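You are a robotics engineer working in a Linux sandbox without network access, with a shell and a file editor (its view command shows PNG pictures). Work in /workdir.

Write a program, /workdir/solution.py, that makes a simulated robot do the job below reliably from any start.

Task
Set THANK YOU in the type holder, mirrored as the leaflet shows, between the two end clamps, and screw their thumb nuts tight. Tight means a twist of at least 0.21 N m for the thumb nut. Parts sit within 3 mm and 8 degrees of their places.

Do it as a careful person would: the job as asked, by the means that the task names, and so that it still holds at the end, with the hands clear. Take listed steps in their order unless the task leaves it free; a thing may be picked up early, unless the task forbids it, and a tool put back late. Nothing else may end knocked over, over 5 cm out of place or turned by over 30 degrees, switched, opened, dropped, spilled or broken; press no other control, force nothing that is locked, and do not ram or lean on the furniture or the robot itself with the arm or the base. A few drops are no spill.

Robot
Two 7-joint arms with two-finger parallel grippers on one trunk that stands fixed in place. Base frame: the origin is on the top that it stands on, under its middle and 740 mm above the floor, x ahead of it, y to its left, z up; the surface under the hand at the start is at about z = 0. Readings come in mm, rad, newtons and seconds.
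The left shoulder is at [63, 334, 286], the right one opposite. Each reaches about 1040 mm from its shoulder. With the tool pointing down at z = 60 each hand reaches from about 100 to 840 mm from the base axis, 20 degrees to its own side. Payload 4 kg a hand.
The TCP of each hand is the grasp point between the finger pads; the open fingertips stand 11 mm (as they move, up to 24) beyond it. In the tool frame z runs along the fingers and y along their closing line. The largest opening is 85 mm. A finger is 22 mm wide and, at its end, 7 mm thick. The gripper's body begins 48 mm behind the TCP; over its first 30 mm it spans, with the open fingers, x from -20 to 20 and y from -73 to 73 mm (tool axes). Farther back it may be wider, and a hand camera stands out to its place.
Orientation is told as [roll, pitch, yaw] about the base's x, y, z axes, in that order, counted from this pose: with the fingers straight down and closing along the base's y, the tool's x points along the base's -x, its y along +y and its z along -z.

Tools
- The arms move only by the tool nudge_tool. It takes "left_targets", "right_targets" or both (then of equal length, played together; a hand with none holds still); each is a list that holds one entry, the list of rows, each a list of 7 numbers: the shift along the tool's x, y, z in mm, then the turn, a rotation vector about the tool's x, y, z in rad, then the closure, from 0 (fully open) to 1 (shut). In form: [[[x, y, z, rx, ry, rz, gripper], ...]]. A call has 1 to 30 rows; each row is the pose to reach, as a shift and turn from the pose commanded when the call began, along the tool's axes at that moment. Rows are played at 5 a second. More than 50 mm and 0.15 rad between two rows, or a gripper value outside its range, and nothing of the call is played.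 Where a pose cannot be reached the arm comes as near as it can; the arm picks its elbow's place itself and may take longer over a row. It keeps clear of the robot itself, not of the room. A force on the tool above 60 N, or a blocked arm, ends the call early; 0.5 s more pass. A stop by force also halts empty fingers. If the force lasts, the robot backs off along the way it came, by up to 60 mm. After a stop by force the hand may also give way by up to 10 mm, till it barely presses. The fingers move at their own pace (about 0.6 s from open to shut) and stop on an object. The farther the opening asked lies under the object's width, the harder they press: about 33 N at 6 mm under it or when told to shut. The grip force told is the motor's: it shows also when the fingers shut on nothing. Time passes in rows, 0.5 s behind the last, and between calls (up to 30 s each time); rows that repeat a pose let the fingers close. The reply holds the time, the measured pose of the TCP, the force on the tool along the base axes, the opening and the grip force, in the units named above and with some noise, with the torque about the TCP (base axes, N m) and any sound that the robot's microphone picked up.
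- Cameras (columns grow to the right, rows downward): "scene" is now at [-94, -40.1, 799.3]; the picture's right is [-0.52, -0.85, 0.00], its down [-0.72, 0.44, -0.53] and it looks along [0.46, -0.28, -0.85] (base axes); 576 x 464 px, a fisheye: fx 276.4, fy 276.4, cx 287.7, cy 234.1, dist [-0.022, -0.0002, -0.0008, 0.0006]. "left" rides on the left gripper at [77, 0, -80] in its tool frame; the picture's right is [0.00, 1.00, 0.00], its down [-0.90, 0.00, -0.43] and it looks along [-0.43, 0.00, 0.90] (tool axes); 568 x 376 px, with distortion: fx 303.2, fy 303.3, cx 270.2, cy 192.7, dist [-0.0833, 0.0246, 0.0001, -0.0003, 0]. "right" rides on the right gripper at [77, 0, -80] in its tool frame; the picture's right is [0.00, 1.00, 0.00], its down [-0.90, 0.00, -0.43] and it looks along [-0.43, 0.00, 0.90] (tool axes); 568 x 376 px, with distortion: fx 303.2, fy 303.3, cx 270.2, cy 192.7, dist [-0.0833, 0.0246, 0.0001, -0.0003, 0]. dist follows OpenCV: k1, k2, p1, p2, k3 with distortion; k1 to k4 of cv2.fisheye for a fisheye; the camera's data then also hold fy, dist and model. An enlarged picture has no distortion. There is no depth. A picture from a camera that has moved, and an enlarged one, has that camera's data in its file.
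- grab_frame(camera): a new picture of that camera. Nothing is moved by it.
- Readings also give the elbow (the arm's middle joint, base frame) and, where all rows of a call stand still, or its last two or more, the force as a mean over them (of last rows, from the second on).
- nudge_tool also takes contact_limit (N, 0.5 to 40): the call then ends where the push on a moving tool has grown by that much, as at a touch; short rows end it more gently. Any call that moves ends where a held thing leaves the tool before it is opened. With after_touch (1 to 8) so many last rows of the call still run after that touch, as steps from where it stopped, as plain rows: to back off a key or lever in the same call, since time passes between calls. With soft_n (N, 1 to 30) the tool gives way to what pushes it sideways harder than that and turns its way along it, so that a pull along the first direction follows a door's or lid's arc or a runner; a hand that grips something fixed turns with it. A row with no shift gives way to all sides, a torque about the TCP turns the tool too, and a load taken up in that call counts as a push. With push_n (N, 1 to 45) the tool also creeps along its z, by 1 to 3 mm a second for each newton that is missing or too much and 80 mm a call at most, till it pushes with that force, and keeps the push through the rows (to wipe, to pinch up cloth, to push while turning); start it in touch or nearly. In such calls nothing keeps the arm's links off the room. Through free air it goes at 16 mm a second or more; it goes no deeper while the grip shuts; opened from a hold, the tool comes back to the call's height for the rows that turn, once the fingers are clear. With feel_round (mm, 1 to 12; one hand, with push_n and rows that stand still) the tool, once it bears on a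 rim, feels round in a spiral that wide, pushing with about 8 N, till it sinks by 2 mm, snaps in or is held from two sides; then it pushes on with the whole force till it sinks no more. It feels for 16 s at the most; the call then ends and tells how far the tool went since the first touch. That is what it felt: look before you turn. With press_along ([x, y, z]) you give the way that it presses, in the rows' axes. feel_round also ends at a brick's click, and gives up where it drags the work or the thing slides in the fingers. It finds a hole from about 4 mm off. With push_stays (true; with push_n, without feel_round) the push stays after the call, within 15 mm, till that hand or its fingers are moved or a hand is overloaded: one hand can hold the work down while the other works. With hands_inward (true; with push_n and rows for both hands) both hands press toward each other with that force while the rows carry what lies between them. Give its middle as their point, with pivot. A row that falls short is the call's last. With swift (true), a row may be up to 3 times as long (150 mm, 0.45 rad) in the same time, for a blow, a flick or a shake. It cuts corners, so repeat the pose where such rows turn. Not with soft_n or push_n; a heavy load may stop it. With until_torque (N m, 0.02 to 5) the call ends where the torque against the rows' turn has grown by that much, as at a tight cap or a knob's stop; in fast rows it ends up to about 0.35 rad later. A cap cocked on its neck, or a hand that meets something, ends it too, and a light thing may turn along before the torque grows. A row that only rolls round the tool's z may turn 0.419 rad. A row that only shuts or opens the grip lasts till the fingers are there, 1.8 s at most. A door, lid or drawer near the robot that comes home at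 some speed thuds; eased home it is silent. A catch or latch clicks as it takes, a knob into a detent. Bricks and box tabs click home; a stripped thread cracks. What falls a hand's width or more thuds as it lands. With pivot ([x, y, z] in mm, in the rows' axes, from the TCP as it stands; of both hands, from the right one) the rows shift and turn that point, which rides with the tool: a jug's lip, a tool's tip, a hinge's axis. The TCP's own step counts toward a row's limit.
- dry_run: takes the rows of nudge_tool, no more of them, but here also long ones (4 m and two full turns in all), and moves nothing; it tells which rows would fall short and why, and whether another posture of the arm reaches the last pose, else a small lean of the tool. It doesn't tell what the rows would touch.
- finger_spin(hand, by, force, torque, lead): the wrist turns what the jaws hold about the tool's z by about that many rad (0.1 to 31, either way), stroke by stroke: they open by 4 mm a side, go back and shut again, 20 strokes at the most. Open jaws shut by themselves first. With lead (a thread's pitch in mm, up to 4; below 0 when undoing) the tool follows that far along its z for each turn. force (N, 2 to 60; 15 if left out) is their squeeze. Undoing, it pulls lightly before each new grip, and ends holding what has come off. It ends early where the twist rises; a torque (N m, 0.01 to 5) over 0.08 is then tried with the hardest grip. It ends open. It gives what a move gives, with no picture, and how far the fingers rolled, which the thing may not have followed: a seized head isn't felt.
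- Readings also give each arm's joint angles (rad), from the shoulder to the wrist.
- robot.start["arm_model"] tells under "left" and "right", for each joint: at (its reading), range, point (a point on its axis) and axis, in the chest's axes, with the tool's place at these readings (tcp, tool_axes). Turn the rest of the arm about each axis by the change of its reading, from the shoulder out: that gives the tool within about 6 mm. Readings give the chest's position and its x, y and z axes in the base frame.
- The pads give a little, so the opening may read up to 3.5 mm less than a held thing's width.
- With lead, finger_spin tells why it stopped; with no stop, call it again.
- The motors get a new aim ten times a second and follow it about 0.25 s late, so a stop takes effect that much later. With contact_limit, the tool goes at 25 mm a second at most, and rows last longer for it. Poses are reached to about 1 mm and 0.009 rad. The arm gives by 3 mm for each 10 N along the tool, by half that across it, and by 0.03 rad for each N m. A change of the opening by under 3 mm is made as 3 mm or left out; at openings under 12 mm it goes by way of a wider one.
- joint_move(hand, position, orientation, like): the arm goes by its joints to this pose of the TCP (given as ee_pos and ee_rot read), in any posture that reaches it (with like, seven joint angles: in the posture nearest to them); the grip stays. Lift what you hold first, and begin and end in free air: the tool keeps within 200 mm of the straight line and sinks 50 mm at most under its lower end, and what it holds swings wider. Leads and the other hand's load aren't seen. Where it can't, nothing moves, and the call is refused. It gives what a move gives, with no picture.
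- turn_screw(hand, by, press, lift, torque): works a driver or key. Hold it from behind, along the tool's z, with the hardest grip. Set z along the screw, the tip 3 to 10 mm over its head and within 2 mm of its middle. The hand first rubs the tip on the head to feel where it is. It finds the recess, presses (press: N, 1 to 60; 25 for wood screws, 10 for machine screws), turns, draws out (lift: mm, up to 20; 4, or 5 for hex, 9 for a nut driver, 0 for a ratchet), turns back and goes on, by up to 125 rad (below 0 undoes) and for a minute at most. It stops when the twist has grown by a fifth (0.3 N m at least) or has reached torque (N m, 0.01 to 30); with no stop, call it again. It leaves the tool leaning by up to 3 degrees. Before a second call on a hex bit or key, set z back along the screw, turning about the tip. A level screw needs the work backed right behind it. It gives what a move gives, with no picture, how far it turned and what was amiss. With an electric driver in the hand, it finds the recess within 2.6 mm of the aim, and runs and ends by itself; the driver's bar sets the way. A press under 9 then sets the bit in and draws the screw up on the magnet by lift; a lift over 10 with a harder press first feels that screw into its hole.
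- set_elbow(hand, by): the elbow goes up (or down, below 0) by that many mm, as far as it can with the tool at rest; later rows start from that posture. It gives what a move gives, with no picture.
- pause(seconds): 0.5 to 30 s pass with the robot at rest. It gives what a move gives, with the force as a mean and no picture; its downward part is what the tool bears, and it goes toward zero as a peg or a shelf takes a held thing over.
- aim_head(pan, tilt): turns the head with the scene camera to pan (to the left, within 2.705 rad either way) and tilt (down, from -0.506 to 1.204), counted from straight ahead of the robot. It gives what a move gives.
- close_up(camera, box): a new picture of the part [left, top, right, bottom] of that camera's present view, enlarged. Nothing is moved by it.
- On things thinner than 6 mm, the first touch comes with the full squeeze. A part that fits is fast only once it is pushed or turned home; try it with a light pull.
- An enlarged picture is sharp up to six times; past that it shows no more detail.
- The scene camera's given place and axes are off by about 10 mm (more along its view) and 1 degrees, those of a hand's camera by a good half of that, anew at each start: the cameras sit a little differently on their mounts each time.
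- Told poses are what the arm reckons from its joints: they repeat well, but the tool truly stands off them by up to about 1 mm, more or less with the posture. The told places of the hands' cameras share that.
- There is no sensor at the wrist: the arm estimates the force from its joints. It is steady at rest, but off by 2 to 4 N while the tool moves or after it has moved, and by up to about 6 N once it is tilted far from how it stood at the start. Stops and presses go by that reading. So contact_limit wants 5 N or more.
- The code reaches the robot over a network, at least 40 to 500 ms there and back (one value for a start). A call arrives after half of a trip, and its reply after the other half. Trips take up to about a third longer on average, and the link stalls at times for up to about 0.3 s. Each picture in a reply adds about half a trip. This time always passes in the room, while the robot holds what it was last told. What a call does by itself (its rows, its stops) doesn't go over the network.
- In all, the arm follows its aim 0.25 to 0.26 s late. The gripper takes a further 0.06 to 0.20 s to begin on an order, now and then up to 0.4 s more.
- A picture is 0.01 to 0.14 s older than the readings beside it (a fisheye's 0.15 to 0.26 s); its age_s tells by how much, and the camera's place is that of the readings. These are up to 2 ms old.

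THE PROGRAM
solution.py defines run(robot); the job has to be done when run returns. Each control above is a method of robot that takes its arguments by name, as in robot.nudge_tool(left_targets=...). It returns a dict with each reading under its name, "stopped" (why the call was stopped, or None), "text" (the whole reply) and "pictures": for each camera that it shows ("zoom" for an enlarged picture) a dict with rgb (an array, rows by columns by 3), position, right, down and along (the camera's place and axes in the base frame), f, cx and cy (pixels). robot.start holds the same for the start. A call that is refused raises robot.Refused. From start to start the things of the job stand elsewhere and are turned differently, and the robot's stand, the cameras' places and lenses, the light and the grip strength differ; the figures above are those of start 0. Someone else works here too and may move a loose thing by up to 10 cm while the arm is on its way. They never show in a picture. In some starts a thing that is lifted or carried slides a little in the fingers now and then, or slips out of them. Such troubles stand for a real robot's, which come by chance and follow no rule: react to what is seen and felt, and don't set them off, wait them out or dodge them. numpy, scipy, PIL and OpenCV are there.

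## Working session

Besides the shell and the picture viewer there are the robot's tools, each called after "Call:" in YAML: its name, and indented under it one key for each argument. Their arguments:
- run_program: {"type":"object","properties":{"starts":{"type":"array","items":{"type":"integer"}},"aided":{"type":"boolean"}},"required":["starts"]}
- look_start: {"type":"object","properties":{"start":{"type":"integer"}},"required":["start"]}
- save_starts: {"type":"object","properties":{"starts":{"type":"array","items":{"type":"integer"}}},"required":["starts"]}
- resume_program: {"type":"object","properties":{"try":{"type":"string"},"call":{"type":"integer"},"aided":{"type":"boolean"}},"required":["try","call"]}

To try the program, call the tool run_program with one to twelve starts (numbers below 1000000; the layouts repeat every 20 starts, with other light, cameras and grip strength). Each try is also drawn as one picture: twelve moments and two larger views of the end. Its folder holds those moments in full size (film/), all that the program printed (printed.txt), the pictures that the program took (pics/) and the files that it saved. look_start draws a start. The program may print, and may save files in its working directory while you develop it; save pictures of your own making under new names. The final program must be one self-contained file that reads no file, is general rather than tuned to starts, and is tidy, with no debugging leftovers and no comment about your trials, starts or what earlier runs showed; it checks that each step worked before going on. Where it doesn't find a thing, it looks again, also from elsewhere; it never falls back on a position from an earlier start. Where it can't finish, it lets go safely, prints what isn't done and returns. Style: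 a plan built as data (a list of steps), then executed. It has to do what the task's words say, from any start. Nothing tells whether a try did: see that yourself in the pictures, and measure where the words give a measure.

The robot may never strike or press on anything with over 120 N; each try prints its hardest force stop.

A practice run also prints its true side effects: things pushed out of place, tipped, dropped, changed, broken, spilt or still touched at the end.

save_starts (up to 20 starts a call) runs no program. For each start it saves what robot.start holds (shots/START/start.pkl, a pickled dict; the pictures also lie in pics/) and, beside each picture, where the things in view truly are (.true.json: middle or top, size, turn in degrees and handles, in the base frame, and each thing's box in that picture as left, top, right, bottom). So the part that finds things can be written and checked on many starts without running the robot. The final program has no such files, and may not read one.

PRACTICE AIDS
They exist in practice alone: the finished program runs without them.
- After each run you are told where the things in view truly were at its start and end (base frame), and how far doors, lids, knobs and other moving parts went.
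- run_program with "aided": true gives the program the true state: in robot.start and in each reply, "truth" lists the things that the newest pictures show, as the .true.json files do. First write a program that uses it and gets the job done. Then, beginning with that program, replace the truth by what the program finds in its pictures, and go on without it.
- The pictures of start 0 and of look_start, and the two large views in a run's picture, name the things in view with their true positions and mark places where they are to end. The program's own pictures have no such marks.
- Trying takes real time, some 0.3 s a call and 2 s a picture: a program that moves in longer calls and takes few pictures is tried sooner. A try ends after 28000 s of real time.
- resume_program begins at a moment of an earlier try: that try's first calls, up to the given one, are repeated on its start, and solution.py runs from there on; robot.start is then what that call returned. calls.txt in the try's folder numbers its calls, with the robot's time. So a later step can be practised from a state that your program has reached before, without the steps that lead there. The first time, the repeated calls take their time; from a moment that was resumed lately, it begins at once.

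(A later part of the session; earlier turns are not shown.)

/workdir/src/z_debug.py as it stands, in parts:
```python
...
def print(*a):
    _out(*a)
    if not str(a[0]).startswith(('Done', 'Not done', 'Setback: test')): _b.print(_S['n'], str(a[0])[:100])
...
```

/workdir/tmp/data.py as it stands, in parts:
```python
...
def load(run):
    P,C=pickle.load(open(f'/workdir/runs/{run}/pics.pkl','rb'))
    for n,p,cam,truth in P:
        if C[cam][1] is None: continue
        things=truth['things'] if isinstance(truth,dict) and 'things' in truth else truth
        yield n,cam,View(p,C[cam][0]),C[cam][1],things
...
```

Call:
run_program:
  starts: [207,208,209,210,211,212,213,214,216,217,218,219]
  aided: false

```text
start 207: the program ran to its end; ended at 841 s after 324 calls; force stops 0; side effects: none; picture: runs/036_start207/film.png
truly, at the start (base frame, mm): letter t block middle [299.0, 378.0, 14.0], turned 25.0 degrees; letter h block middle [366.0, 353.0, 14.0], turned -88.0 degrees; letter a block middle [236.0, 62.0, 14.0], turned 113.0 degrees; letter n block middle [374.0, 505.0, 14.0], turned -43.0 degrees; letter k block middle [499.0, 191.0, 14.0], turned -154.0 degrees; heart block middle [610.0, 423.0, 14.0], turned 124.0 degrees; letter y block middle [109.0, -102.0, 14.0], turned 18.0 degrees; letter o block middle [542.0, 367.0, 14.0], turned 29.0 degrees; letter u block middle [97.0, 194.0, 14.0], turned 124.0 degrees; heart block middle [801.0, 275.0, 14.0], turned 85.0 degrees; end clamp middle [581.0, 620.0, 5.0], turned 49.0 degrees; end clamp middle [164.0, 10.0, 5.0], turned 57.0 degrees; thumb nut middle [663.0, 376.0, 7.0], turned 3.0 degrees; thumb nut middle [311.0, -111.0, 7.0], turned -159.0 degrees; leaflet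 middle [556.0, 27.0, 133.0], turned -140.0 degrees
truly, at the end (base frame, mm): letter t block middle [393.0, 177.0, 26.0], turned -135.0 degrees; letter h block middle [410.0, 194.0, 26.0], turned -134.0 degrees; letter a block middle [427.0, 212.0, 26.0], turned -134.0 degrees; letter n block middle [444.0, 228.0, 26.0], turned -134.0 degrees; letter k block middle [461.0, 245.0, 26.0], turned -134.0 degrees; heart block middle [420.0, 285.0, 26.0], turned -134.0 degrees; letter y block middle [369.0, 234.0, 26.0], turned -133.0 degrees; letter o block middle [387.0, 251.0, 26.0], turned 46.0 degrees; letter u block middle [403.0, 268.0, 26.0], turned -134.0 degrees; heart block middle [352.0, 216.0, 26.0], turned -134.0 degrees; end clamp middle [342.0, 167.0, 17.0], turned -135.0 degrees; end clamp middle [469.0, 294.0, 17.0], turned 46.0 degrees; thumb nut middle [477.0, 301.0, 29.0], turned -15.0 degrees; thumb nut middle [335.0, 160.0, 29.0], turned -179.0 degrees; leaflet middle [556.0, 27.0, 133.0], turned -140.0 degrees
Done: hang the clamp at x -100, y 0.
Done: hang the clamp at x 100, y 0.
Done: set the K at x -49, y 28.
Done: set the N at x -25, y 28.
Done: set the A at x -0, y 28.
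Done: set the H at x 24, y 28.
Done: set the T at x 48, y 28.
Done: set the heart at x -49, y -28.
Done: set the U at x -25, y -28.
Done: set the O at x -0, y -28.
Done: set the Y at x 24, y -28.
Done: set the heart at x 48, y -28.
Done: screw the nut at x -100, y 0.
Done: screw the nut at x 100, y 0.

start 208: the program ran to its end; ended at 1185 s after 375 calls; force stops 0; side effects: none; picture: runs/036_start208/film.png
truly, at the start (base frame, mm): letter t block middle [539.0, -185.0, 14.0], turned 21.0 degrees; letter h block middle [111.0, 25.0, 14.0], turned -154.0 degrees; letter a block middle [184.0, -216.0, 14.0], turned 74.0 degrees; letter n block middle [111.0, -67.0, 14.0], turned 133.0 degrees; letter k block middle [269.0, -383.0, 14.0], turned -23.0 degrees; heart block middle [216.0, 153.0, 14.0], turned 8.0 degrees; letter y block middle [624.0, -385.0, 14.0], turned 123.0 degrees; letter o block middle [83.0, -156.0, 14.0], turned -11.0 degrees; letter u block middle [516.0, -240.0, 14.0], turned 15.0 degrees; heart block middle [271.0, 62.0, 14.0], turned 117.0 degrees; end clamp middle [-40.0, 102.0, 5.0], turned 120.0 degrees; end clamp middle [490.0, -364.0, 5.0], turned -9.0 degrees; thumb nut middle [-1.0, 249.0, 7.0], turned -99.0 degrees; thumb nut middle [450.0, -227.0, 7.0], turned 41.0 degrees; leaflet middle [454.0, 101.0, 133.0], turned -45.0 degrees
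truly, at the end (base frame, mm): letter t block middle [319.0, -103.0, 26.0], turned -45.0 degrees; letter h block middle [300.0, -85.0, 26.0], turned 135.0 degrees; letter a block middle [283.0, -68.0, 26.0], turned -45.0 degrees; letter n block middle [267.0, -51.0, 26.0], turned 135.0 degrees; letter k block middle [250.0, -34.0, 26.0], turned -45.0 degrees; heart block middle [279.0, -143.0, 26.0], turned -44.0 degrees; letter y block middle [261.0, -126.0, 26.0], turned -47.0 degrees; letter o block middle [244.0, -108.0, 26.0], turned -46.0 degrees; letter u block middle [226.0, -92.0, 26.0], turned -46.0 degrees; heart block middle [209.0, -75.0, 26.0], turned -46.0 degrees; end clamp middle [328.0, -152.0, 17.0], turned -45.0 degrees; end clamp middle [201.0, -26.0, 17.0], turned 135.0 degrees; thumb nut middle [335.0, -160.0, 29.0], turned -148.0 degrees; thumb nut middle [194.0, -18.0, 29.0], turned 21.0 degrees
Done: hang the clamp at x -100, y 0.
Done: hang the clamp at x 100, y 0.
Done: set the K at x -49, y 28.
Done: set the N at x -25, y 28.
Done: set the A at x -0, y 28.
Done: set the H at x 24, y 28.
Done: set the T at x 48, y 28.
Done: set the heart at x -49, y -28.
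Done: set the U at x -25, y -28.
Done: set the O at x -0, y -28.
Done: set the Y at x 24, y -28.
Done: set the heart at x 48, y -28.
Done: screw the nut at x -100, y 0.
Done: screw the nut at x 100, y 0.

start 209: the program ran to its end; ended at 1265 s after 395 calls; force stops 0; side effects: none; picture: runs/036_start209/film.png
truly, at the start (base frame, mm): letter t block middle [254.0, -360.0, 14.0], turned 171.0 degrees; letter h block middle [120.0, -92.0, 14.0], turned -13.0 degrees; letter a block middle [496.0, -322.0, 14.0], turned 96.0 degrees; letter n block middle [271.0, 222.0, 14.0], turned -119.0 degrees; letter k block middle [296.0, -405.0, 14.0], turned 126.0 degrees; heart block middle [163.0, -288.0, 14.0], turned -49.0 degrees; letter y block middle [412.0, -170.0, 14.0], turned -69.0 degrees; letter o block middle [209.0, -79.0, 14.0], turned -140.0 degrees; letter u block middle [473.0, -616.0, 14.0], turned -141.0 degrees; heart block middle [262.0, -59.0, 14.0], turned 69.0 degrees; end clamp middle [68.0, 86.0, 5.0], turned 22.0 degrees; end clamp middle [434.0, -492.0, 5.0], turned -24.0 degrees; thumb nut middle [281.0, 96.0, 7.0], turned 156.0 degrees; thumb nut middle [734.0, -337.0, 7.0], turned 74.0 degrees; leaflet middle [526.0, -84.0, 133.0], turned -47.0 degrees
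truly, at the end (base frame, mm): letter t block middle [389.0, -244.0, 26.0], turned -45.0 degrees; letter h block middle [371.0, -227.0, 26.0], turned -45.0 degrees; letter a block middle [354.0, -210.0, 26.0], turned -45.0 degrees; letter n block middle [337.0, -192.0, 26.0], turned -45.0 degrees; letter k block middle [320.0, -176.0, 26.0], turned -45.0 degrees; heart block middle [348.0, -284.0, 26.0], turned -45.0 degrees; letter y block middle [331.0, -266.0, 26.0], turned -45.0 degrees; letter o block middle [314.0, -249.0, 26.0], turned -45.0 degrees; letter u block middle [297.0, -233.0, 26.0], turned -45.0 degrees; heart block middle [280.0, -215.0, 26.0], turned -45.0 degrees; end clamp middle [398.0, -293.0, 17.0], turned -45.0 degrees; end clamp middle [271.0, -167.0, 17.0], turned 134.0 degrees; thumb nut middle [264.0, -160.0, 29.0], turned 136.0 degrees; thumb nut middle [406.0, -301.0, 29.0], turned 54.0 degrees; leaflet middle [526.0, -84.0, 133.0], turned -47.0 degrees
Done: hang the clamp at x -100, y 0.
Done: hang the clamp at x 100, y 0.
Done: set the K at x -49, y 28.
Done: set the N at x -25, y 28.
Done: set the A at x -0, y 28.
Done: set the H at x 24, y 28.
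Done: set the T at x 48, y 28.
Done: set the heart at x -49, y -28.
Done: set the U at x -25, y -28.
Done: set the O at x -0, y -28.
Done: set the Y at x 24, y -28.
Done: set the heart at x 48, y -28.
Done: screw the nut at x -100, y 0.
Done: screw the nut at x 100, y 0.

start 210: the program ran to its end; ended at 832 s after 322 calls; force stops 0; side effects: none; picture: runs/036_start210/film.png
truly, at the start (base frame, mm): letter t block middle [463.0, -491.0, 14.0], turned -99.0 degrees; letter h block middle [246.0, 69.0, 14.0], turned 5.0 degrees; letter a block middle [424.0, -429.0, 14.0], turned 4.0 degrees; letter n block middle [218.0, -123.0, 14.0], turned -106.0 degrees; letter k block middle [508.0, -190.0, 14.0], turned 129.0 degrees; heart block middle [242.0, -34.0, 14.0], turned 59.0 degrees; letter y block middle [796.0, -335.0, 14.0], turned -64.0 degrees; letter o block middle [325.0, -315.0, 14.0], turned -24.0 degrees; letter u block middle [668.0, -424.0, 14.0], turned 136.0 degrees; heart block middle [437.0, -129.0, 14.0], turned 44.0 degrees; end clamp middle [93.0, -105.0, 5.0], turned 164.0 degrees; end clamp middle [721.0, -511.0, 5.0], turned -69.0 degrees; thumb nut middle [147.0, 118.0, 7.0], turned -35.0 degrees; thumb nut middle [594.0, -479.0, 7.0], turned 8.0 degrees; leaflet middle [581.0, -54.0, 133.0], turned -49.0 degrees
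truly, at the end (base frame, mm): letter t block middle [459.0, -244.0, 26.0], turned -45.0 degrees; letter h block middle [442.0, -226.0, 26.0], turned -45.0 degrees; letter a block middle [425.0, -210.0, 26.0], turned -45.0 degrees; letter n block middle [407.0, -192.0, 26.0], turned -45.0 degrees; letter k block middle [390.0, -175.0, 26.0], turned -45.0 degrees; heart block middle [419.0, -284.0, 26.0], turned -45.0 degrees; letter y block middle [402.0, -266.0, 26.0], turned -45.0 degrees; letter o block middle [384.0, -249.0, 26.0], turned -45.0 degrees; letter u block middle [367.0, -232.0, 26.0], turned -45.0 degrees; heart block middle [350.0, -215.0, 26.0], turned -45.0 degrees; end clamp middle [342.0, -167.0, 17.0], turned 135.0 degrees; end clamp middle [469.0, -294.0, 17.0], turned -45.0 degrees; thumb nut middle [477.0, -301.0, 29.0], turned -8.0 degrees; thumb nut middle [335.0, -160.0, 29.0], turned 60.0 degrees
Done: hang the clamp at x -100, y 0.
Done: hang the clamp at x 100, y 0.
Done: set the K at x -49, y 28.
Done: set the N at x -25, y 28.
Done: set the A at x -0, y 28.
Done: set the H at x 24, y 28.
Done: set the T at x 48, y 28.
Done: set the heart at x -49, y -28.
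Done: set the U at x -25, y -28.
Done: set the O at x -0, y -28.
Done: set the Y at x 24, y -28.
Done: set the heart at x 48, y -28.
Done: screw the nut at x -100, y 0.
Done: screw the nut at x 100, y 0.

start 211: the program ran to its end; ended at 991 s after 421 calls; force stops 0; side effects: none; picture: runs/036_start211/film.png
truly, at the start (base frame, mm): letter t block middle [167.0, -293.0, 14.0], turned -58.0 degrees; letter h block middle [381.0, -17.0, 14.0], turned 107.0 degrees; letter a block middle [306.0, -512.0, 14.0], turned 108.0 degrees; letter n block middle [247.0, -29.0, 14.0], turned -179.0 degrees; letter k block middle [160.0, -345.0, 14.0], turned -66.0 degrees; heart block middle [211.0, -137.0, 14.0], turned -157.0 degrees; letter y block middle [562.0, -479.0, 14.0], turned 58.0 degrees; letter o block middle [408.0, -97.0, 14.0], turned 54.0 degrees; letter u block middle [248.0, -539.0, 14.0], turned -30.0 degrees; heart block middle [415.0, -236.0, 14.0], turned 99.0 degrees; end clamp middle [154.0, 59.0, 5.0], turned 94.0 degrees; end clamp middle [387.0, -593.0, 5.0], turned 80.0 degrees; thumb nut middle [487.0, 104.0, 7.0], turned -61.0 degrees; thumb nut middle [443.0, -679.0, 7.0], turned -112.0 degrees; leaflet middle [559.0, -227.0, 133.0], turned -94.0 degrees
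truly, at the end (base frame, mm): letter t block middle [353.0, -296.0, 26.0], turned -90.0 degrees; letter h block middle [352.0, -272.0, 26.0], turned 91.0 degrees; letter a block middle [352.0, -248.0, 26.0], turned -89.0 degrees; letter n block middle [352.0, -224.0, 26.0], turned -89.0 degrees; letter k block middle [352.0, -200.0, 26.0], turned -89.0 degrees; heart block middle [295.0, -200.0, 26.0], turned -90.0 degrees; letter y block middle [296.0, -273.0, 26.0], turned -90.0 degrees; letter o block middle [295.0, -249.0, 26.0], turned 90.0 degrees; letter u block middle [295.0, -225.0, 26.0], turned -90.0 degrees; heart block middle [295.0, -300.0, 26.0], turned -89.0 degrees; end clamp middle [324.0, -160.0, 17.0], turned 90.0 degrees; end clamp middle [324.0, -340.0, 17.0], turned -89.0 degrees; thumb nut middle [324.0, -150.0, 29.0], turned -102.0 degrees; thumb nut middle [324.0, -350.0, 29.0], turned -50.0 degrees
Done: hang the clamp at x -100, y 0.
Done: hang the clamp at x 100, y 0.
Setback: the fingers did not get hold of the K.
Done: set the K at x -49, y 28.
Done: set the N at x -25, y 28.
Done: set the A at x -0, y 28.
Done: set the H at x 24, y 28.
Done: set the T at x 48, y 28.
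Done: set the heart at x -49, y -28.
Done: set the U at x -25, y -28.
Done: set the O at x -0, y -28.
Done: set the Y at x 24, y -28.
Done: set the heart at x 48, y -28.
Done: screw the nut at x -100, y 0.
Done: screw the nut at x 100, y 0.

start 212: the program ran to its end; ended at 832 s after 360 calls; force stops 0; side effects: none; picture: runs/036_start212/film.png
truly, at the start (base frame, mm): letter t block middle [249.0, -50.0, 14.0], turned -48.0 degrees; letter h block middle [315.0, 515.0, 14.0], turned -42.0 degrees; letter a block middle [293.0, 285.0, 14.0], turned 132.0 degrees; letter n block middle [603.0, 300.0, 14.0], turned -10.0 degrees; letter k block middle [192.0, 207.0, 14.0], turned -41.0 degrees; heart block middle [375.0, 369.0, 14.0], turned 142.0 degrees; letter y block middle [228.0, 243.0, 14.0], turned -158.0 degrees; letter o block middle [803.0, 394.0, 14.0], turned -55.0 degrees; letter u block middle [97.0, -43.0, 14.0], turned 45.0 degrees; heart block middle [355.0, 310.0, 14.0], turned -166.0 degrees; end clamp middle [618.0, 440.0, 5.0], turned 29.0 degrees; end clamp middle [130.0, 64.0, 5.0], turned 147.0 degrees; thumb nut middle [748.0, 342.0, 7.0], turned -147.0 degrees; thumb nut middle [172.0, -95.0, 7.0], turned -153.0 degrees; leaflet middle [505.0, -6.0, 133.0], turned -132.0 degrees
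truly, at the end (base frame, mm): letter t block middle [392.0, 176.0, 26.0], turned -135.0 degrees; letter h block middle [410.0, 195.0, 26.0], turned -135.0 degrees; letter a block middle [427.0, 212.0, 26.0], turned -135.0 degrees; letter n block middle [444.0, 228.0, 26.0], turned 45.0 degrees; letter k block middle [461.0, 245.0, 26.0], turned -135.0 degrees; heart block middle [351.0, 217.0, 26.0], turned -135.0 degrees; letter y block middle [369.0, 234.0, 26.0], turned -135.0 degrees; letter o block middle [386.0, 251.0, 26.0], turned 45.0 degrees; letter u block middle [403.0, 268.0, 26.0], turned -135.0 degrees; heart block middle [420.0, 285.0, 26.0], turned -135.0 degrees; end clamp middle [470.0, 294.0, 17.0], turned 45.0 degrees; end clamp middle [343.0, 167.0, 17.0], turned -135.0 degrees; thumb nut middle [477.0, 301.0, 29.0], turned -165.0 degrees; thumb nut middle [335.0, 160.0, 29.0], turned -116.0 degrees
Done: hang the clamp at x -100, y 0.
Done: hang the clamp at x 100, y 0.
Done: set the K at x -49, y 28.
Done: set the N at x -25, y 28.
Done: set the A at x -0, y 28.
Done: set the H at x 24, y 28.
Done: set the T at x 48, y 28.
Done: set the heart at x -49, y -28.
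Done: set the U at x -25, y -28.
Done: set the O at x -0, y -28.
Done: set the Y at x 24, y -28.
Done: set the heart at x 48, y -28.
Done: screw the nut at x -100, y 0.
Done: screw the nut at x 100, y 0.

start 213: the program ran to its end; ended at 1069 s after 432 calls; force stops 0; side effects: none; picture: runs/036_start213/film.png
truly, at the start (base frame, mm): letter t block middle [404.0, -390.0, 14.0], turned -66.0 degrees; letter h block middle [380.0, 115.0, 14.0], turned -7.0 degrees; letter a block middle [557.0, -455.0, 14.0], turned 33.0 degrees; letter n block middle [268.0, -325.0, 14.0], turned -92.0 degrees; letter k block middle [385.0, -515.0, 14.0], turned 87.0 degrees; heart block middle [246.0, -257.0, 14.0], turned 175.0 degrees; letter y block middle [240.0, -405.0, 14.0], turned 37.0 degrees; letter o block middle [295.0, -74.0, 14.0], turned 53.0 degrees; letter u block middle [682.0, -310.0, 14.0], turned -55.0 degrees; heart block middle [582.0, -282.0, 14.0], turned -106.0 degrees; end clamp middle [133.0, 7.0, 5.0], turned 123.0 degrees; end clamp middle [576.0, -610.0, 5.0], turned 10.0 degrees; thumb nut middle [224.0, -43.0, 7.0], turned -172.0 degrees; thumb nut middle [736.0, -471.0, 7.0], turned 38.0 degrees; leaflet middle [619.0, -56.0, 133.0], turned -46.0 degrees
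truly, at the end (base frame, mm): letter t block middle [461.0, -245.0, 26.0], turned -45.0 degrees; letter h block middle [443.0, -227.0, 26.0], turned -45.0 degrees; letter a block middle [425.0, -209.0, 26.0], turned -45.0 degrees; letter n block middle [408.0, -192.0, 26.0], turned -46.0 degrees; letter k block middle [390.0, -175.0, 26.0], turned -45.0 degrees; heart block middle [419.0, -285.0, 26.0], turned -45.0 degrees; letter y block middle [403.0, -267.0, 26.0], turned -45.0 degrees; letter o block middle [386.0, -250.0, 26.0], turned 135.0 degrees; letter u block middle [368.0, -233.0, 26.0], turned -45.0 degrees; heart block middle [352.0, -216.0, 26.0], turned -45.0 degrees; end clamp middle [469.0, -294.0, 17.0], turned -45.0 degrees; end clamp middle [342.0, -167.0, 17.0], turned 135.0 degrees; thumb nut middle [335.0, -160.0, 29.0], turned 164.0 degrees; thumb nut middle [477.0, -301.0, 29.0], turned 19.0 degrees; leaflet middle [619.0, -56.0, 133.0], turned -46.0 degrees
Done: hang the clamp at x -100, y 0.
Done: hang the clamp at x 100, y 0.
Done: set the K at x -49, y 28.
Done: set the N at x -25, y 28.
Done: set the A at x -0, y 28.
Done: set the H at x 24, y 28.
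Done: set the T at x 48, y 28.
Done: set the heart at x -49, y -28.
Done: set the U at x -25, y -28.
Done: set the O at x -0, y -28.
Done: set the Y at x 24, y -28.
Done: set the heart at x 48, y -28.
Done: screw the nut at x -100, y 0.
Done: screw the nut at x 100, y 0.

start 214: the program ran to its end; ended at 762 s after 313 calls; force stops 0; side effects: none; picture: runs/036_start214/film.png
truly, at the start (base frame, mm): letter t block middle [430.0, -80.0, 14.0], turned -35.0 degrees; letter h block middle [367.0, -313.0, 14.0], turned -89.0 degrees; letter a block middle [523.0, -365.0, 14.0], turned -84.0 degrees; letter n block middle [254.0, -331.0, 14.0], turned 136.0 degrees; letter k block middle [556.0, -315.0, 14.0], turned -171.0 degrees; heart block middle [333.0, 74.0, 14.0], turned 121.0 degrees; letter y block middle [359.0, -386.0, 14.0], turned -15.0 degrees; letter o block middle [251.0, -143.0, 14.0], turned 25.0 degrees; letter u block middle [575.0, -243.0, 14.0], turned 33.0 degrees; heart block middle [513.0, -160.0, 14.0], turned -137.0 degrees; end clamp middle [180.0, -61.0, 5.0], turned 84.0 degrees; end clamp middle [576.0, -446.0, 5.0], turned -116.0 degrees; thumb nut middle [351.0, 149.0, 7.0], turned -47.0 degrees; thumb nut middle [663.0, -337.0, 7.0], turned -72.0 degrees; leaflet middle [596.0, -40.0, 133.0], turned -45.0 degrees
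truly, at the end (base frame, mm): letter t block middle [460.0, -245.0, 26.0], turned -45.0 degrees; letter h block middle [443.0, -227.0, 26.0], turned -45.0 degrees; letter a block middle [426.0, -210.0, 26.0], turned -45.0 degrees; letter n block middle [409.0, -193.0, 26.0], turned 135.0 degrees; letter k block middle [391.0, -176.0, 26.0], turned -45.0 degrees; heart block middle [420.0, -285.0, 26.0], turned -45.0 degrees; letter y block middle [402.0, -267.0, 26.0], turned -45.0 degrees; letter o block middle [385.0, -250.0, 26.0], turned -45.0 degrees; letter u block middle [368.0, -233.0, 26.0], turned -45.0 degrees; heart block middle [352.0, -216.0, 26.0], turned -45.0 degrees; end clamp middle [343.0, -167.0, 17.0], turned 135.0 degrees; end clamp middle [470.0, -294.0, 17.0], turned -45.0 degrees; thumb nut middle [477.0, -301.0, 29.0], turned -66.0 degrees; thumb nut middle [335.0, -160.0, 29.0], turned -91.0 degrees; leaflet middle [596.0, -40.0, 133.0], turned -45.0 degrees
Done: hang the clamp at x -100, y 0.
Done: hang the clamp at x 100, y 0.
Done: set the K at x -49, y 28.
Done: set the N at x -25, y 28.
Done: set the A at x -0, y 28.
Done: set the H at x 24, y 28.
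Done: set the T at x 48, y 28.
Done: set the heart at x -49, y -28.
Done: set the U at x -25, y -28.
Done: set the O at x -0, y -28.
Done: set the Y at x 24, y -28.
Done: set the heart at x 48, y -28.
Done: screw the nut at x -100, y 0.
Done: screw the nut at x 100, y 0.

start 216: the program ran to its end; ended at 1009 s after 436 calls; force stops 0; side effects: none; picture: runs/036_start216/film.png
truly, at the start (base frame, mm): letter t block middle [411.0, -201.0, 14.0], turned -33.0 degrees; letter h block middle [107.0, 128.0, 14.0], turned -172.0 degrees; letter a block middle [302.0, -379.0, 14.0], turned 89.0 degrees; letter n block middle [282.0, -50.0, 14.0], turned -154.0 degrees; letter k block middle [240.0, -474.0, 14.0], turned -4.0 degrees; heart block middle [161.0, -240.0, 14.0], turned 76.0 degrees; letter y block middle [331.0, -204.0, 14.0], turned 109.0 degrees; letter u block middle [344.0, -76.0, 14.0], turned 22.0 degrees; heart block middle [277.0, 12.0, 14.0], turned -47.0 degrees; end clamp middle [-51.0, 151.0, 5.0], turned -119.0 degrees; end clamp middle [531.0, -348.0, 5.0], turned -45.0 degrees; thumb nut middle [37.0, 232.0, 7.0], turned 97.0 degrees; thumb nut middle [583.0, -267.0, 7.0], turned 137.0 degrees; leaflet middle [399.0, 88.0, 133.0], turned -46.0 degrees
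truly, at the end (base frame, mm): letter t block middle [248.0, -103.0, 26.0], turned -45.0 degrees; letter h block middle [229.0, -85.0, 26.0], turned 135.0 degrees; letter a block middle [213.0, -67.0, 26.0], turned -45.0 degrees; letter n block middle [196.0, -50.0, 26.0], turned 135.0 degrees; letter k block middle [178.0, -34.0, 26.0], turned -45.0 degrees; heart block middle [208.0, -143.0, 26.0], turned -45.0 degrees; letter y block middle [189.0, -125.0, 26.0], turned -45.0 degrees; letter o block middle [172.0, -108.0, 26.0], turned -45.0 degrees; letter u block middle [155.0, -91.0, 26.0], turned -45.0 degrees; heart block middle [138.0, -74.0, 26.0], turned -45.0 degrees; end clamp middle [257.0, -152.0, 17.0], turned -45.0 degrees; end clamp middle [130.0, -25.0, 17.0], turned 135.0 degrees; thumb nut middle [264.0, -160.0, 29.0], turned 20.0 degrees; thumb nut middle [123.0, -18.0, 29.0], turned -115.0 degrees; leaflet middle [399.0, 88.0, 133.0], turned -46.0 degrees
Done: hang the clamp at x -100, y 0.
Done: hang the clamp at x 100, y 0.
Done: set the K at x -49, y 28.
Done: set the N at x -25, y 28.
Done: set the A at x -0, y 28.
Done: set the H at x 24, y 28.
Done: set the T at x 48, y 28.
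Done: set the heart at x -49, y -28.
Done: set the U at x -25, y -28.
Done: set the O at x -0, y -28.
Done: set the Y at x 24, y -28.
Done: set the heart at x 48, y -28.
Done: screw the nut at x -100, y 0.
Done: screw the nut at x 100, y 0.

start 217: the program ran to its end; ended at 877 s after 354 calls; force stops 0; side effects: none; picture: runs/036_start217/film.png
truly, at the start (base frame, mm): letter t block middle [264.0, -449.0, 14.0], turned -11.0 degrees; letter h block middle [439.0, -114.0, 14.0], turned -84.0 degrees; letter a block middle [497.0, -166.0, 14.0], turned 157.0 degrees; letter n block middle [38.0, -147.0, 14.0], turned 4.0 degrees; letter k block middle [536.0, -243.0, 14.0], turned -81.0 degrees; heart block middle [171.0, -21.0, 14.0], turned -67.0 degrees; letter y block middle [362.0, -439.0, 14.0], turned -116.0 degrees; letter o block middle [213.0, 72.0, 14.0], turned -160.0 degrees; letter u block middle [639.0, -456.0, 14.0], turned 177.0 degrees; heart block middle [192.0, -202.0, 14.0], turned -140.0 degrees; end clamp middle [98.0, 100.0, 5.0], turned 72.0 degrees; end clamp middle [486.0, -398.0, 5.0], turned -43.0 degrees; thumb nut middle [185.0, 126.0, 7.0], turned -123.0 degrees; thumb nut middle [683.0, -299.0, 7.0], turned -94.0 degrees; leaflet middle [468.0, 59.0, 133.0], turned -44.0 degrees
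truly, at the end (base frame, mm): letter t block middle [389.0, -173.0, 26.0], turned -45.0 degrees; letter h block middle [371.0, -156.0, 26.0], turned -45.0 degrees; letter a block middle [355.0, -139.0, 26.0], turned -45.0 degrees; letter n block middle [337.0, -122.0, 26.0], turned -45.0 degrees; letter k block middle [320.0, -105.0, 26.0], turned -45.0 degrees; heart block middle [280.0, -145.0, 26.0], turned -45.0 degrees; letter y block middle [331.0, -196.0, 26.0], turned -45.0 degrees; letter o block middle [315.0, -179.0, 26.0], turned 135.0 degrees; letter u block middle [297.0, -162.0, 26.0], turned -45.0 degrees; heart block middle [349.0, -213.0, 26.0], turned -45.0 degrees; end clamp middle [399.0, -223.0, 17.0], turned -45.0 degrees; end clamp middle [272.0, -96.0, 17.0], turned 135.0 degrees; thumb nut middle [264.0, -89.0, 29.0], turned -143.0 degrees; thumb nut middle [406.0, -231.0, 29.0], turned -57.0 degrees; leaflet middle [468.0, 59.0, 133.0], turned -44.0 degrees
Done: hang the clamp at x -100, y 0.
Done: hang the clamp at x 100, y 0.
Done: set the K at x -49, y 28.
Done: set the N at x -25, y 28.
Done: set the A at x -0, y 28.
Done: set the H at x 24, y 28.
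Done: set the T at x 48, y 28.
Done: set the heart at x -49, y -28.
Setback: the right arm did not get through: stopped in row 2 (right hand): the held thing left the tool; the commanded pose is now the measured one.
Done: set the U at x -25, y -28.
Done: set the O at x -0, y -28.
Done: set the Y at x 24, y -28.
Done: set the heart at x 48, y -28.
Done: screw the nut at x -100, y 0.
Setback: the right arm did not get through: stopped in row 2 (right hand): the held thing left the tool; the commanded pose is now the measured one.
Done: screw the nut at x 100, y 0.

start 218: the program ran to its end; ended at 936 s after 338 calls; force stops 0; side effects: none; picture: runs/036_start218/film.png
truly, at the start (base frame, mm): letter t block middle [586.0, -487.0, 14.0], turned 179.0 degrees; letter h block middle [328.0, -306.0, 14.0], turned 38.0 degrees; letter a block middle [476.0, -298.0, 14.0], turned 109.0 degrees; letter n block middle [163.0, -98.0, 14.0], turned 141.0 degrees; letter k block middle [608.0, -407.0, 14.0], turned -88.0 degrees; heart block middle [204.0, 193.0, 14.0], turned 114.0 degrees; letter y block middle [305.0, -462.0, 14.0], turned 43.0 degrees; letter o block middle [65.0, -119.0, 14.0], turned 5.0 degrees; letter u block middle [228.0, -230.0, 14.0], turned -80.0 degrees; heart block middle [51.0, 221.0, 14.0], turned -156.0 degrees; end clamp middle [123.0, 114.0, 5.0], turned 144.0 degrees; end clamp middle [498.0, -401.0, 5.0], turned -66.0 degrees; thumb nut middle [253.0, 115.0, 7.0], turned -112.0 degrees; thumb nut middle [701.0, -334.0, 7.0], turned -108.0 degrees; leaflet middle [509.0, -61.0, 133.0], turned -41.0 degrees
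truly, at the end (base frame, mm): letter t block middle [390.0, -174.0, 26.0], turned -45.0 degrees; letter h block middle [371.0, -156.0, 26.0], turned -45.0 degrees; letter a block middle [354.0, -139.0, 26.0], turned -45.0 degrees; letter n block middle [337.0, -122.0, 26.0], turned 136.0 degrees; letter k block middle [320.0, -104.0, 26.0], turned -45.0 degrees; heart block middle [280.0, -145.0, 26.0], turned -45.0 degrees; letter y block middle [332.0, -196.0, 26.0], turned -45.0 degrees; letter o block middle [314.0, -179.0, 26.0], turned -45.0 degrees; letter u block middle [297.0, -162.0, 26.0], turned -45.0 degrees; heart block middle [349.0, -214.0, 26.0], turned -44.0 degrees; end clamp middle [271.0, -96.0, 17.0], turned 135.0 degrees; end clamp middle [399.0, -223.0, 17.0], turned -45.0 degrees; thumb nut middle [264.0, -89.0, 29.0], turned -127.0 degrees; thumb nut middle [406.0, -230.0, 29.0], turned -118.0 degrees; leaflet middle [509.0, -61.0, 133.0], turned -41.0 degrees
Done: hang the clamp at x -100, y 0.
Done: hang the clamp at x 100, y 0.
Done: set the K at x -49, y 28.
Done: set the N at x -25, y 28.
Done: set the A at x -0, y 28.
Done: set the H at x 24, y 28.
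Done: set the T at x 48, y 28.
Done: set the heart at x -49, y -28.
Done: set the U at x -25, y -28.
Done: set the O at x -0, y -28.
Done: set the Y at x 24, y -28.
Done: set the heart at x 48, y -28.
Done: screw the nut at x -100, y 0.
Done: screw the nut at x 100, y 0.

start 219: the program ran to its end; ended at 1047 s after 426 calls; force stops 0; side effects: none; picture: runs/036_start219/film.png
truly, at the start (base frame, mm): letter t block middle [231.0, -500.0, 14.0], turned -19.0 degrees; letter h block middle [387.0, -308.0, 14.0], turned 114.0 degrees; letter a block middle [189.0, -277.0, 14.0], turned 112.0 degrees; letter n block middle [166.0, -206.0, 14.0], turned 95.0 degrees; letter k block middle [337.0, -453.0, 14.0], turned -52.0 degrees; heart block middle [477.0, 71.0, 14.0], turned -130.0 degrees; letter y block middle [278.0, -391.0, 14.0], turned 70.0 degrees; letter o block middle [390.0, -95.0, 14.0], turned -144.0 degrees; letter u block middle [470.0, -541.0, 14.0], turned -109.0 degrees; heart block middle [270.0, -22.0, 14.0], turned 75.0 degrees; end clamp middle [139.0, 174.0, 5.0], turned 110.0 degrees; end clamp middle [299.0, -615.0, 5.0], turned -157.0 degrees; thumb nut middle [245.0, 51.0, 7.0], turned 127.0 degrees; thumb nut middle [428.0, -609.0, 7.0], turned -29.0 degrees; leaflet middle [543.0, -200.0, 133.0], turned -90.0 degrees
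truly, at the end (base frame, mm): letter t block middle [302.0, -248.0, 26.0], turned -90.0 degrees; letter h block middle [303.0, -224.0, 26.0], turned 90.0 degrees; letter a block middle [303.0, -200.0, 26.0], turned -90.0 degrees; letter n block middle [302.0, -175.0, 26.0], turned 91.0 degrees; letter k block middle [302.0, -150.0, 26.0], turned -89.0 degrees; heart block middle [246.0, -151.0, 26.0], turned -90.0 degrees; letter y block middle [246.0, -223.0, 26.0], turned -90.0 degrees; letter o block middle [246.0, -199.0, 26.0], turned -90.0 degrees; letter u block middle [245.0, -175.0, 26.0], turned -90.0 degrees; heart block middle [246.0, -249.0, 26.0], turned -89.0 degrees; end clamp middle [273.0, -110.0, 17.0], turned 90.0 degrees; end clamp middle [274.0, -290.0, 17.0], turned -90.0 degrees; thumb nut middle [274.0, -100.0, 29.0], turned 111.0 degrees; thumb nut middle [274.0, -300.0, 29.0], turned 9.0 degrees
Done: hang the clamp at x -100, y 0.
Done: hang the clamp at x 100, y 0.
Done: set the K at x -49, y 28.
Done: set the N at x -25, y 28.
Setback: the fingers did not get hold of the A.
Done: set the A at x -0, y 28.
Done: set the H at x 24, y 28.
Done: set the T at x 48, y 28.
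Done: set the heart at x -49, y -28.
Done: set the U at x -25, y -28.
Done: set the O at x -0, y -28.
Done: set the Y at x 24, y -28.
Done: set the heart at x 48, y -28.
Done: screw the nut at x -100, y 0.
Done: screw the nut at x 100, y 0.
```

```bash
cd /workdir; ls runs/036_start211 runs/036_start211/film; grep -c finger_spin runs/036_start*/calls.txt; grep -h -i 'not sure\|giving\|not done' runs/036_start*/printed.txt; ls start0/pics; python -c "
import json;d=json.load(open('start0/pics/000_scene.true.json')) if __import__('os').path.exists('start0/pics/000_scene.true.json') else None;print(json.dumps(d)[:1500])"
```

```text
runs/036_start211:
calls.txt
film
film.png
pics
printed.txt
solution.py

runs/036_start211/film:
00_0s.png
01_28s.png
02_64s.png
03_115s.png
04_149s.png
05_192s.png
06_271s.png
07_334s.png
08_418s.png
09_496s.png
10_792s.png
11_991s.png
runs/036_start207/calls.txt:6
runs/036_start208/calls.txt:10
runs/036_start209/calls.txt:10
runs/036_start210/calls.txt:6
runs/036_start211/calls.txt:6
runs/036_start212/calls.txt:6
runs/036_start213/calls.txt:6
runs/036_start214/calls.txt:6
runs/036_start216/calls.txt:7
runs/036_start217/calls.txt:6
runs/036_start218/calls.txt:7
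runs/036_start219/calls.txt:6
000_left.json
000_left.png
000_right.json
000_right.png
000_scene.json
000_scene.png
null
```

View /workdir/runs/036_start217/film.png

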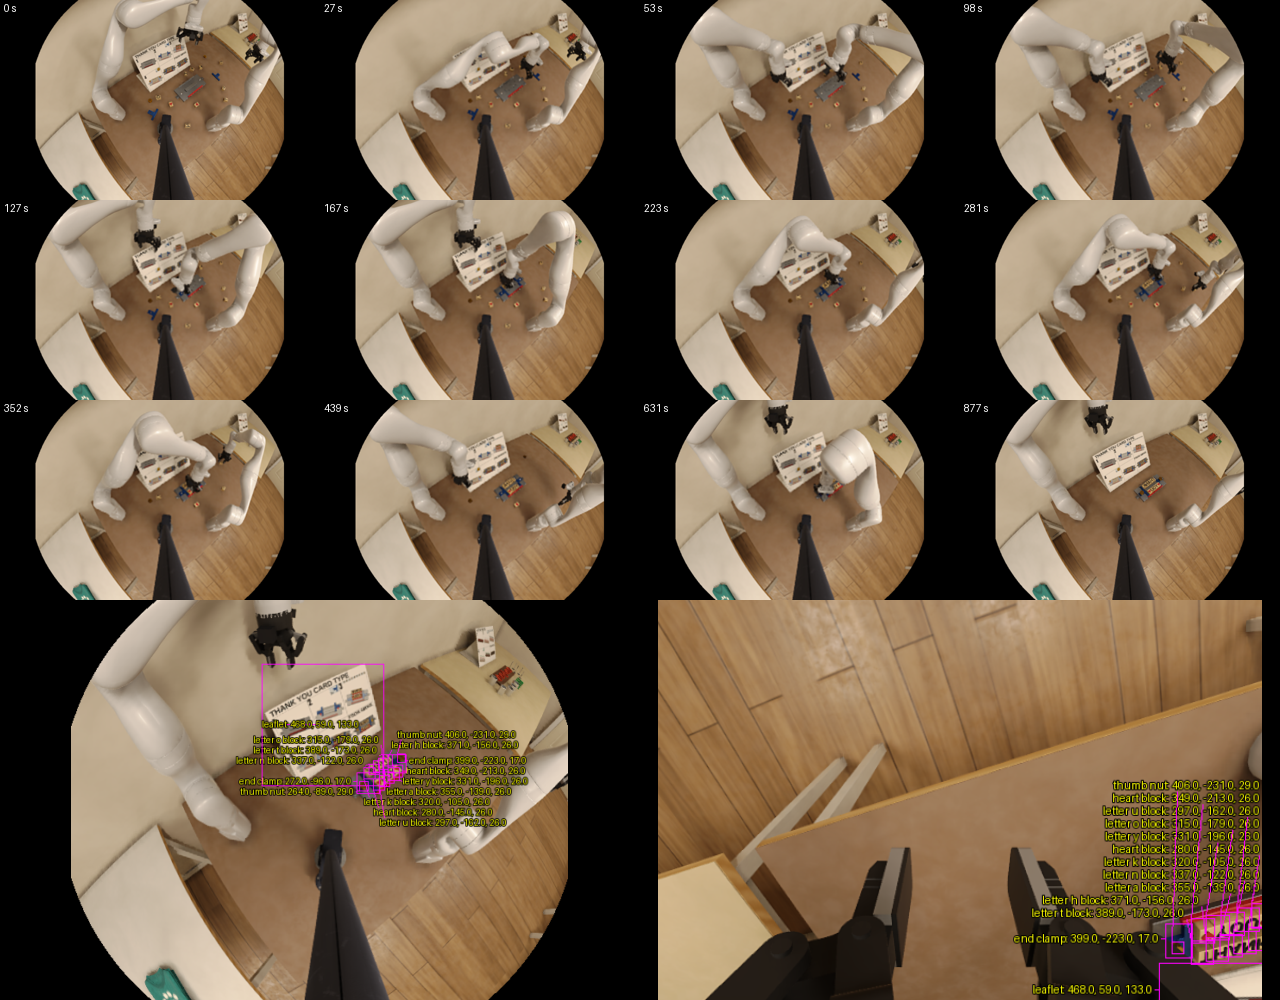

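```bash
cd /workdir; cat > tmp/chk.py <<'E'
import numpy as np,sys
def check(s,txt):
    v=np.array([[float(x) for x in r.split()] for r in txt.split(';')])  # T H A N K heart Y O U heart clamp clamp nut nut : x y yaw
    c=v[12:14,:2].mean(0); d=v[0,:2]-v[4,:2]; n=v[12,:2]-v[13,:2]; n=n*np.sign(n@d); yaw=np.arctan2(n[1],n[0])
    R=np.array([[np.cos(yaw),np.sin(yaw)],[-np.sin(yaw),np.cos(yaw)]]); p=(v[:,:2]-c)@R.T; a=v[:,2]-np.degrees(yaw)
    col=[2,1,0,-1,-2,2*np.sign(p[5,0]),1,0,-1,2*np.sign(p[9,0])]
    goal=np.array([(24.4*k,28.4*(1 if i<5 else -1)) for i,k in enumerate(col)]+[(89.5*np.sign(p[i,0]),0) for i in (10,11)])
    e=np.linalg.norm(p[:12]-goal,axis=1)
    per=np.array([360,180,360,180,360,360,360,180,360,360,360,360]); a=a[:12]-np.r_[np.zeros(10),[0 if p[i,0]>0 else 180 for i in (10,11)]]
    t=np.abs((a+per/2)%per-per/2)
    print(s,'max off %.1f mm, max turn %.1f deg'%(e.max(),t.max()),'hearts at both ends',col[5]!=col[9])
if __name__=='__main__':
    for l in sys.stdin:
        if l.strip(): check(*l.split(':'))
E
python tmp/chk.py <<'E'
207: 393 177 -135;410 194 -134;427 212 -134;444 228 -134;461 245 -134;420 285 -134;369 234 -133;387 251 46;403 268 -134;352 216 -134;342 167 -135;469 294 46;477 301 0;335 160 0
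208: 319 -103 -45;300 -85 135;283 -68 -45;267 -51 135;250 -34 -45;279 -143 -44;261 -126 -47;244 -108 -46;226 -92 -46;209 -75 -46;328 -152 -45;201 -26 135;335 -160 0;194 -18 0
209: 389 -244 -45;371 -227 -45;354 -210 -45;337 -192 -45;320 -176 -45;348 -284 -45;331 -266 -45;314 -249 -45;297 -233 -45;280 -215 -45;398 -293 -45;271 -167 134;264 -160 0;406 -301 0
210: 459 -244 -45;442 -226 -45;425 -210 -45;407 -192 -45;390 -175 -45;419 -284 -45;402 -266 -45;384 -249 -45;367 -232 -45;350 -215 -45;342 -167 135;469 -294 -45;477 -301 0;335 -160 0
211: 353 -296 -90;352 -272 91;352 -248 -89;352 -224 -89;352 -200 -89;295 -200 -90;296 -273 -90;295 -249 90;295 -225 -90;295 -300 -89;324 -160 90;324 -340 -89;324 -150 0;324 -350 0
212: 392 176 -135;410 195 -135;427 212 -135;444 228 45;461 245 -135;351 217 -135;369 234 -135;386 251 45;403 268 -135;420 285 -135;470 294 45;343 167 -135;477 301 0;335 160 0
213: 461 -245 -45;443 -227 -45;425 -209 -45;408 -192 -46;390 -175 -45;419 -285 -45;403 -267 -45;386 -250 135;368 -233 -45;352 -216 -45;469 -294 -45;342 -167 135;335 -160 0;477 -301 0
214: 460 -245 -45;443 -227 -45;426 -210 -45;409 -193 135;391 -176 -45;420 -285 -45;402 -267 -45;385 -250 -45;368 -233 -45;352 -216 -45;343 -167 135;470 -294 -45;477 -301 0;335 -160 0
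216: 248 -103 -45;229 -85 135;213 -67 -45;196 -50 135;178 -34 -45;208 -143 -45;189 -125 -45;172 -108 -45;155 -91 -45;138 -74 -45;257 -152 -45;130 -25 135;264 -160 0;123 -18 0
217: 389 -173 -45;371 -156 -45;355 -139 -45;337 -122 -45;320 -105 -45;280 -145 -45;331 -196 -45;315 -179 135;297 -162 -45;349 -213 -45;399 -223 -45;272 -96 135;264 -89 0;406 -231 0
218: 390 -174 -45;371 -156 -45;354 -139 -45;337 -122 136;320 -104 -45;280 -145 -45;332 -196 -45;314 -179 -45;297 -162 -45;349 -214 -44;271 -96 135;399 -223 -45;264 -89 0;406 -230 0
219: 302 -248 -90;303 -224 90;303 -200 -90;302 -175 91;302 -150 -89;246 -151 -90;246 -223 -90;246 -199 -90;245 -175 -90;246 -249 -89;273 -110 90;274 -290 -90;274 -100 0;274 -300 0
E
grep -B1 finger_spin runs/036_start208/calls.txt | tr '\n' ';'; echo; ls runs/036_start208/pics | tail -6; ls runs/036_start211/pics | tail -4;  ls runs/036_start216/pics | tail -4
```

```text
207 max off 1.9 mm, max turn 2.2 deg hearts at both ends True
208 max off 2.3 mm, max turn 1.8 deg hearts at both ends True
209 max off 2.3 mm, max turn 1.2 deg hearts at both ends True
210 max off 2.6 mm, max turn 0.2 deg hearts at both ends True
211 max off 2.9 mm, max turn 1.0 deg hearts at both ends True
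212 max off 2.3 mm, max turn 0.2 deg hearts at both ends True
213 max off 1.7 mm, max turn 1.2 deg hearts at both ends True
214 max off 1.6 mm, max turn 0.2 deg hearts at both ends True
216 max off 2.3 mm, max turn 0.2 deg hearts at both ends True
217 max off 1.8 mm, max turn 0.0 deg hearts at both ends True
218 max off 1.4 mm, max turn 0.8 deg hearts at both ends True
219 max off 1.5 mm, max turn 1.0 deg hearts at both ends True
300 443.8 s nudge_tool;301 507.6 s finger_spin;--;304 516.0 s nudge_tool;305 583.4 s finger_spin;--;308 592.8 s nudge_tool;309 652.2 s finger_spin;--;312 661.7 s nudge_tool;313 722.6 s finger_spin;--;316 731.7 s nudge_tool;317 787.5 s finger_spin;--;347 833.8 s nudge_tool;348 898.7 s finger_spin;--;351 908.6 s nudge_tool;352 976.6 s finger_spin;--;355 986.5 s nudge_tool;356 1046.2 s finger_spin;--;360 1057.8 s nudge_tool;361 1124.2 s finger_spin;--;363 1129.2 s nudge_tool;364 1173.7 s finger_spin;
414_right.json
414_right.png
417_right.json
417_right.png
420_right.json
420_right.png
459_right.json
459_right.png
462_right.json
462_right.png
476_right.json
476_right.png
479_right.json
479_right.png
```

```bash
cd /workdir; f=$(ls shots/1/pics/*.true.json | head -1); python - <<E
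import json,glob
for f in glob.glob('shots/1/pics/*.true.json'):
    d=json.load(open(f)); print(f, type(d), (list(d.keys()) if isinstance(d,dict) else len(d)))
    T=d['things'] if isinstance(d,dict) else d
    for t in T[:3]: print('  ',t)
    if isinstance(d,dict):
        for k in d:
            if k!='things': print(k,str(d[k])[:800])
E
ls pics | head -20
```

```text
shots/1/pics/000_scene.true.json <class 'dict'> ['time_s', 'things']
   {'name': 'letter t block', 'centre': [558.0, -511.0, 14.0], 'size': [24.0, 32.0, 28.0], 'yaw': -43.0, 'tilt': 0, 'foot_top_z': [0.0, 29.0], 'box': [403, 245, 414, 257]}
   {'name': 'letter h block', 'centre': [414.0, 126.0, 14.0], 'size': [24.0, 32.0, 28.0], 'yaw': 176.0, 'tilt': 0, 'foot_top_z': [0.0, 29.0], 'box': [241, 282, 251, 293]}
   {'name': 'letter a block', 'centre': [231.0, -298.0, 14.0], 'size': [24.0, 32.0, 28.0], 'yaw': 164.0, 'tilt': 0, 'foot_top_z': [0.0, 29.0], 'box': [370, 325, 382, 337]}
time_s 0.0
shots/1/pics/000_right.true.json <class 'dict'> ['time_s', 'things']
   {'name': 'letter t block', 'centre': [558.0, -511.0, 14.0], 'size': [24.0, 32.0, 28.0], 'yaw': -43.0, 'tilt': 0, 'foot_top_z': [0.0, 29.0], 'box': [182, 179, 219, 216]}
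   {'name': 'letter h block', 'centre': [414.0, 126.0, 14.0], 'size': [24.0, 32.0, 28.0], 'yaw': 176.0, 'tilt': 0, 'foot_top_z': [0.0, 29.0]}
   {'name': 'letter a block', 'centre': [231.0, -298.0, 14.0], 'size': [24.0, 32.0, 28.0], 'yaw': 164.0, 'tilt': 0, 'foot_top_z': [0.0, 29.0]}
time_s 0.0
shots/1/pics/000_left.true.json <class 'dict'> ['time_s', 'things']
   {'name': 'letter t block', 'centre': [558.0, -511.0, 14.0], 'size': [24.0, 32.0, 28.0], 'yaw': -43.0, 'tilt': 0, 'foot_top_z': [0.0, 29.0]}
   {'name': 'letter h block', 'centre': [414.0, 126.0, 14.0], 'size': [24.0, 32.0, 28.0], 'yaw': 176.0, 'tilt': 0, 'foot_top_z': [0.0, 29.0], 'box': [327, -14, 363, 13]}
   {'name': 'letter a block', 'centre': [231.0, -298.0, 14.0], 'size': [24.0, 32.0, 28.0], 'yaw': 164.0, 'tilt': 0, 'foot_top_z': [0.0, 29.0]}
time_s 0.0
```

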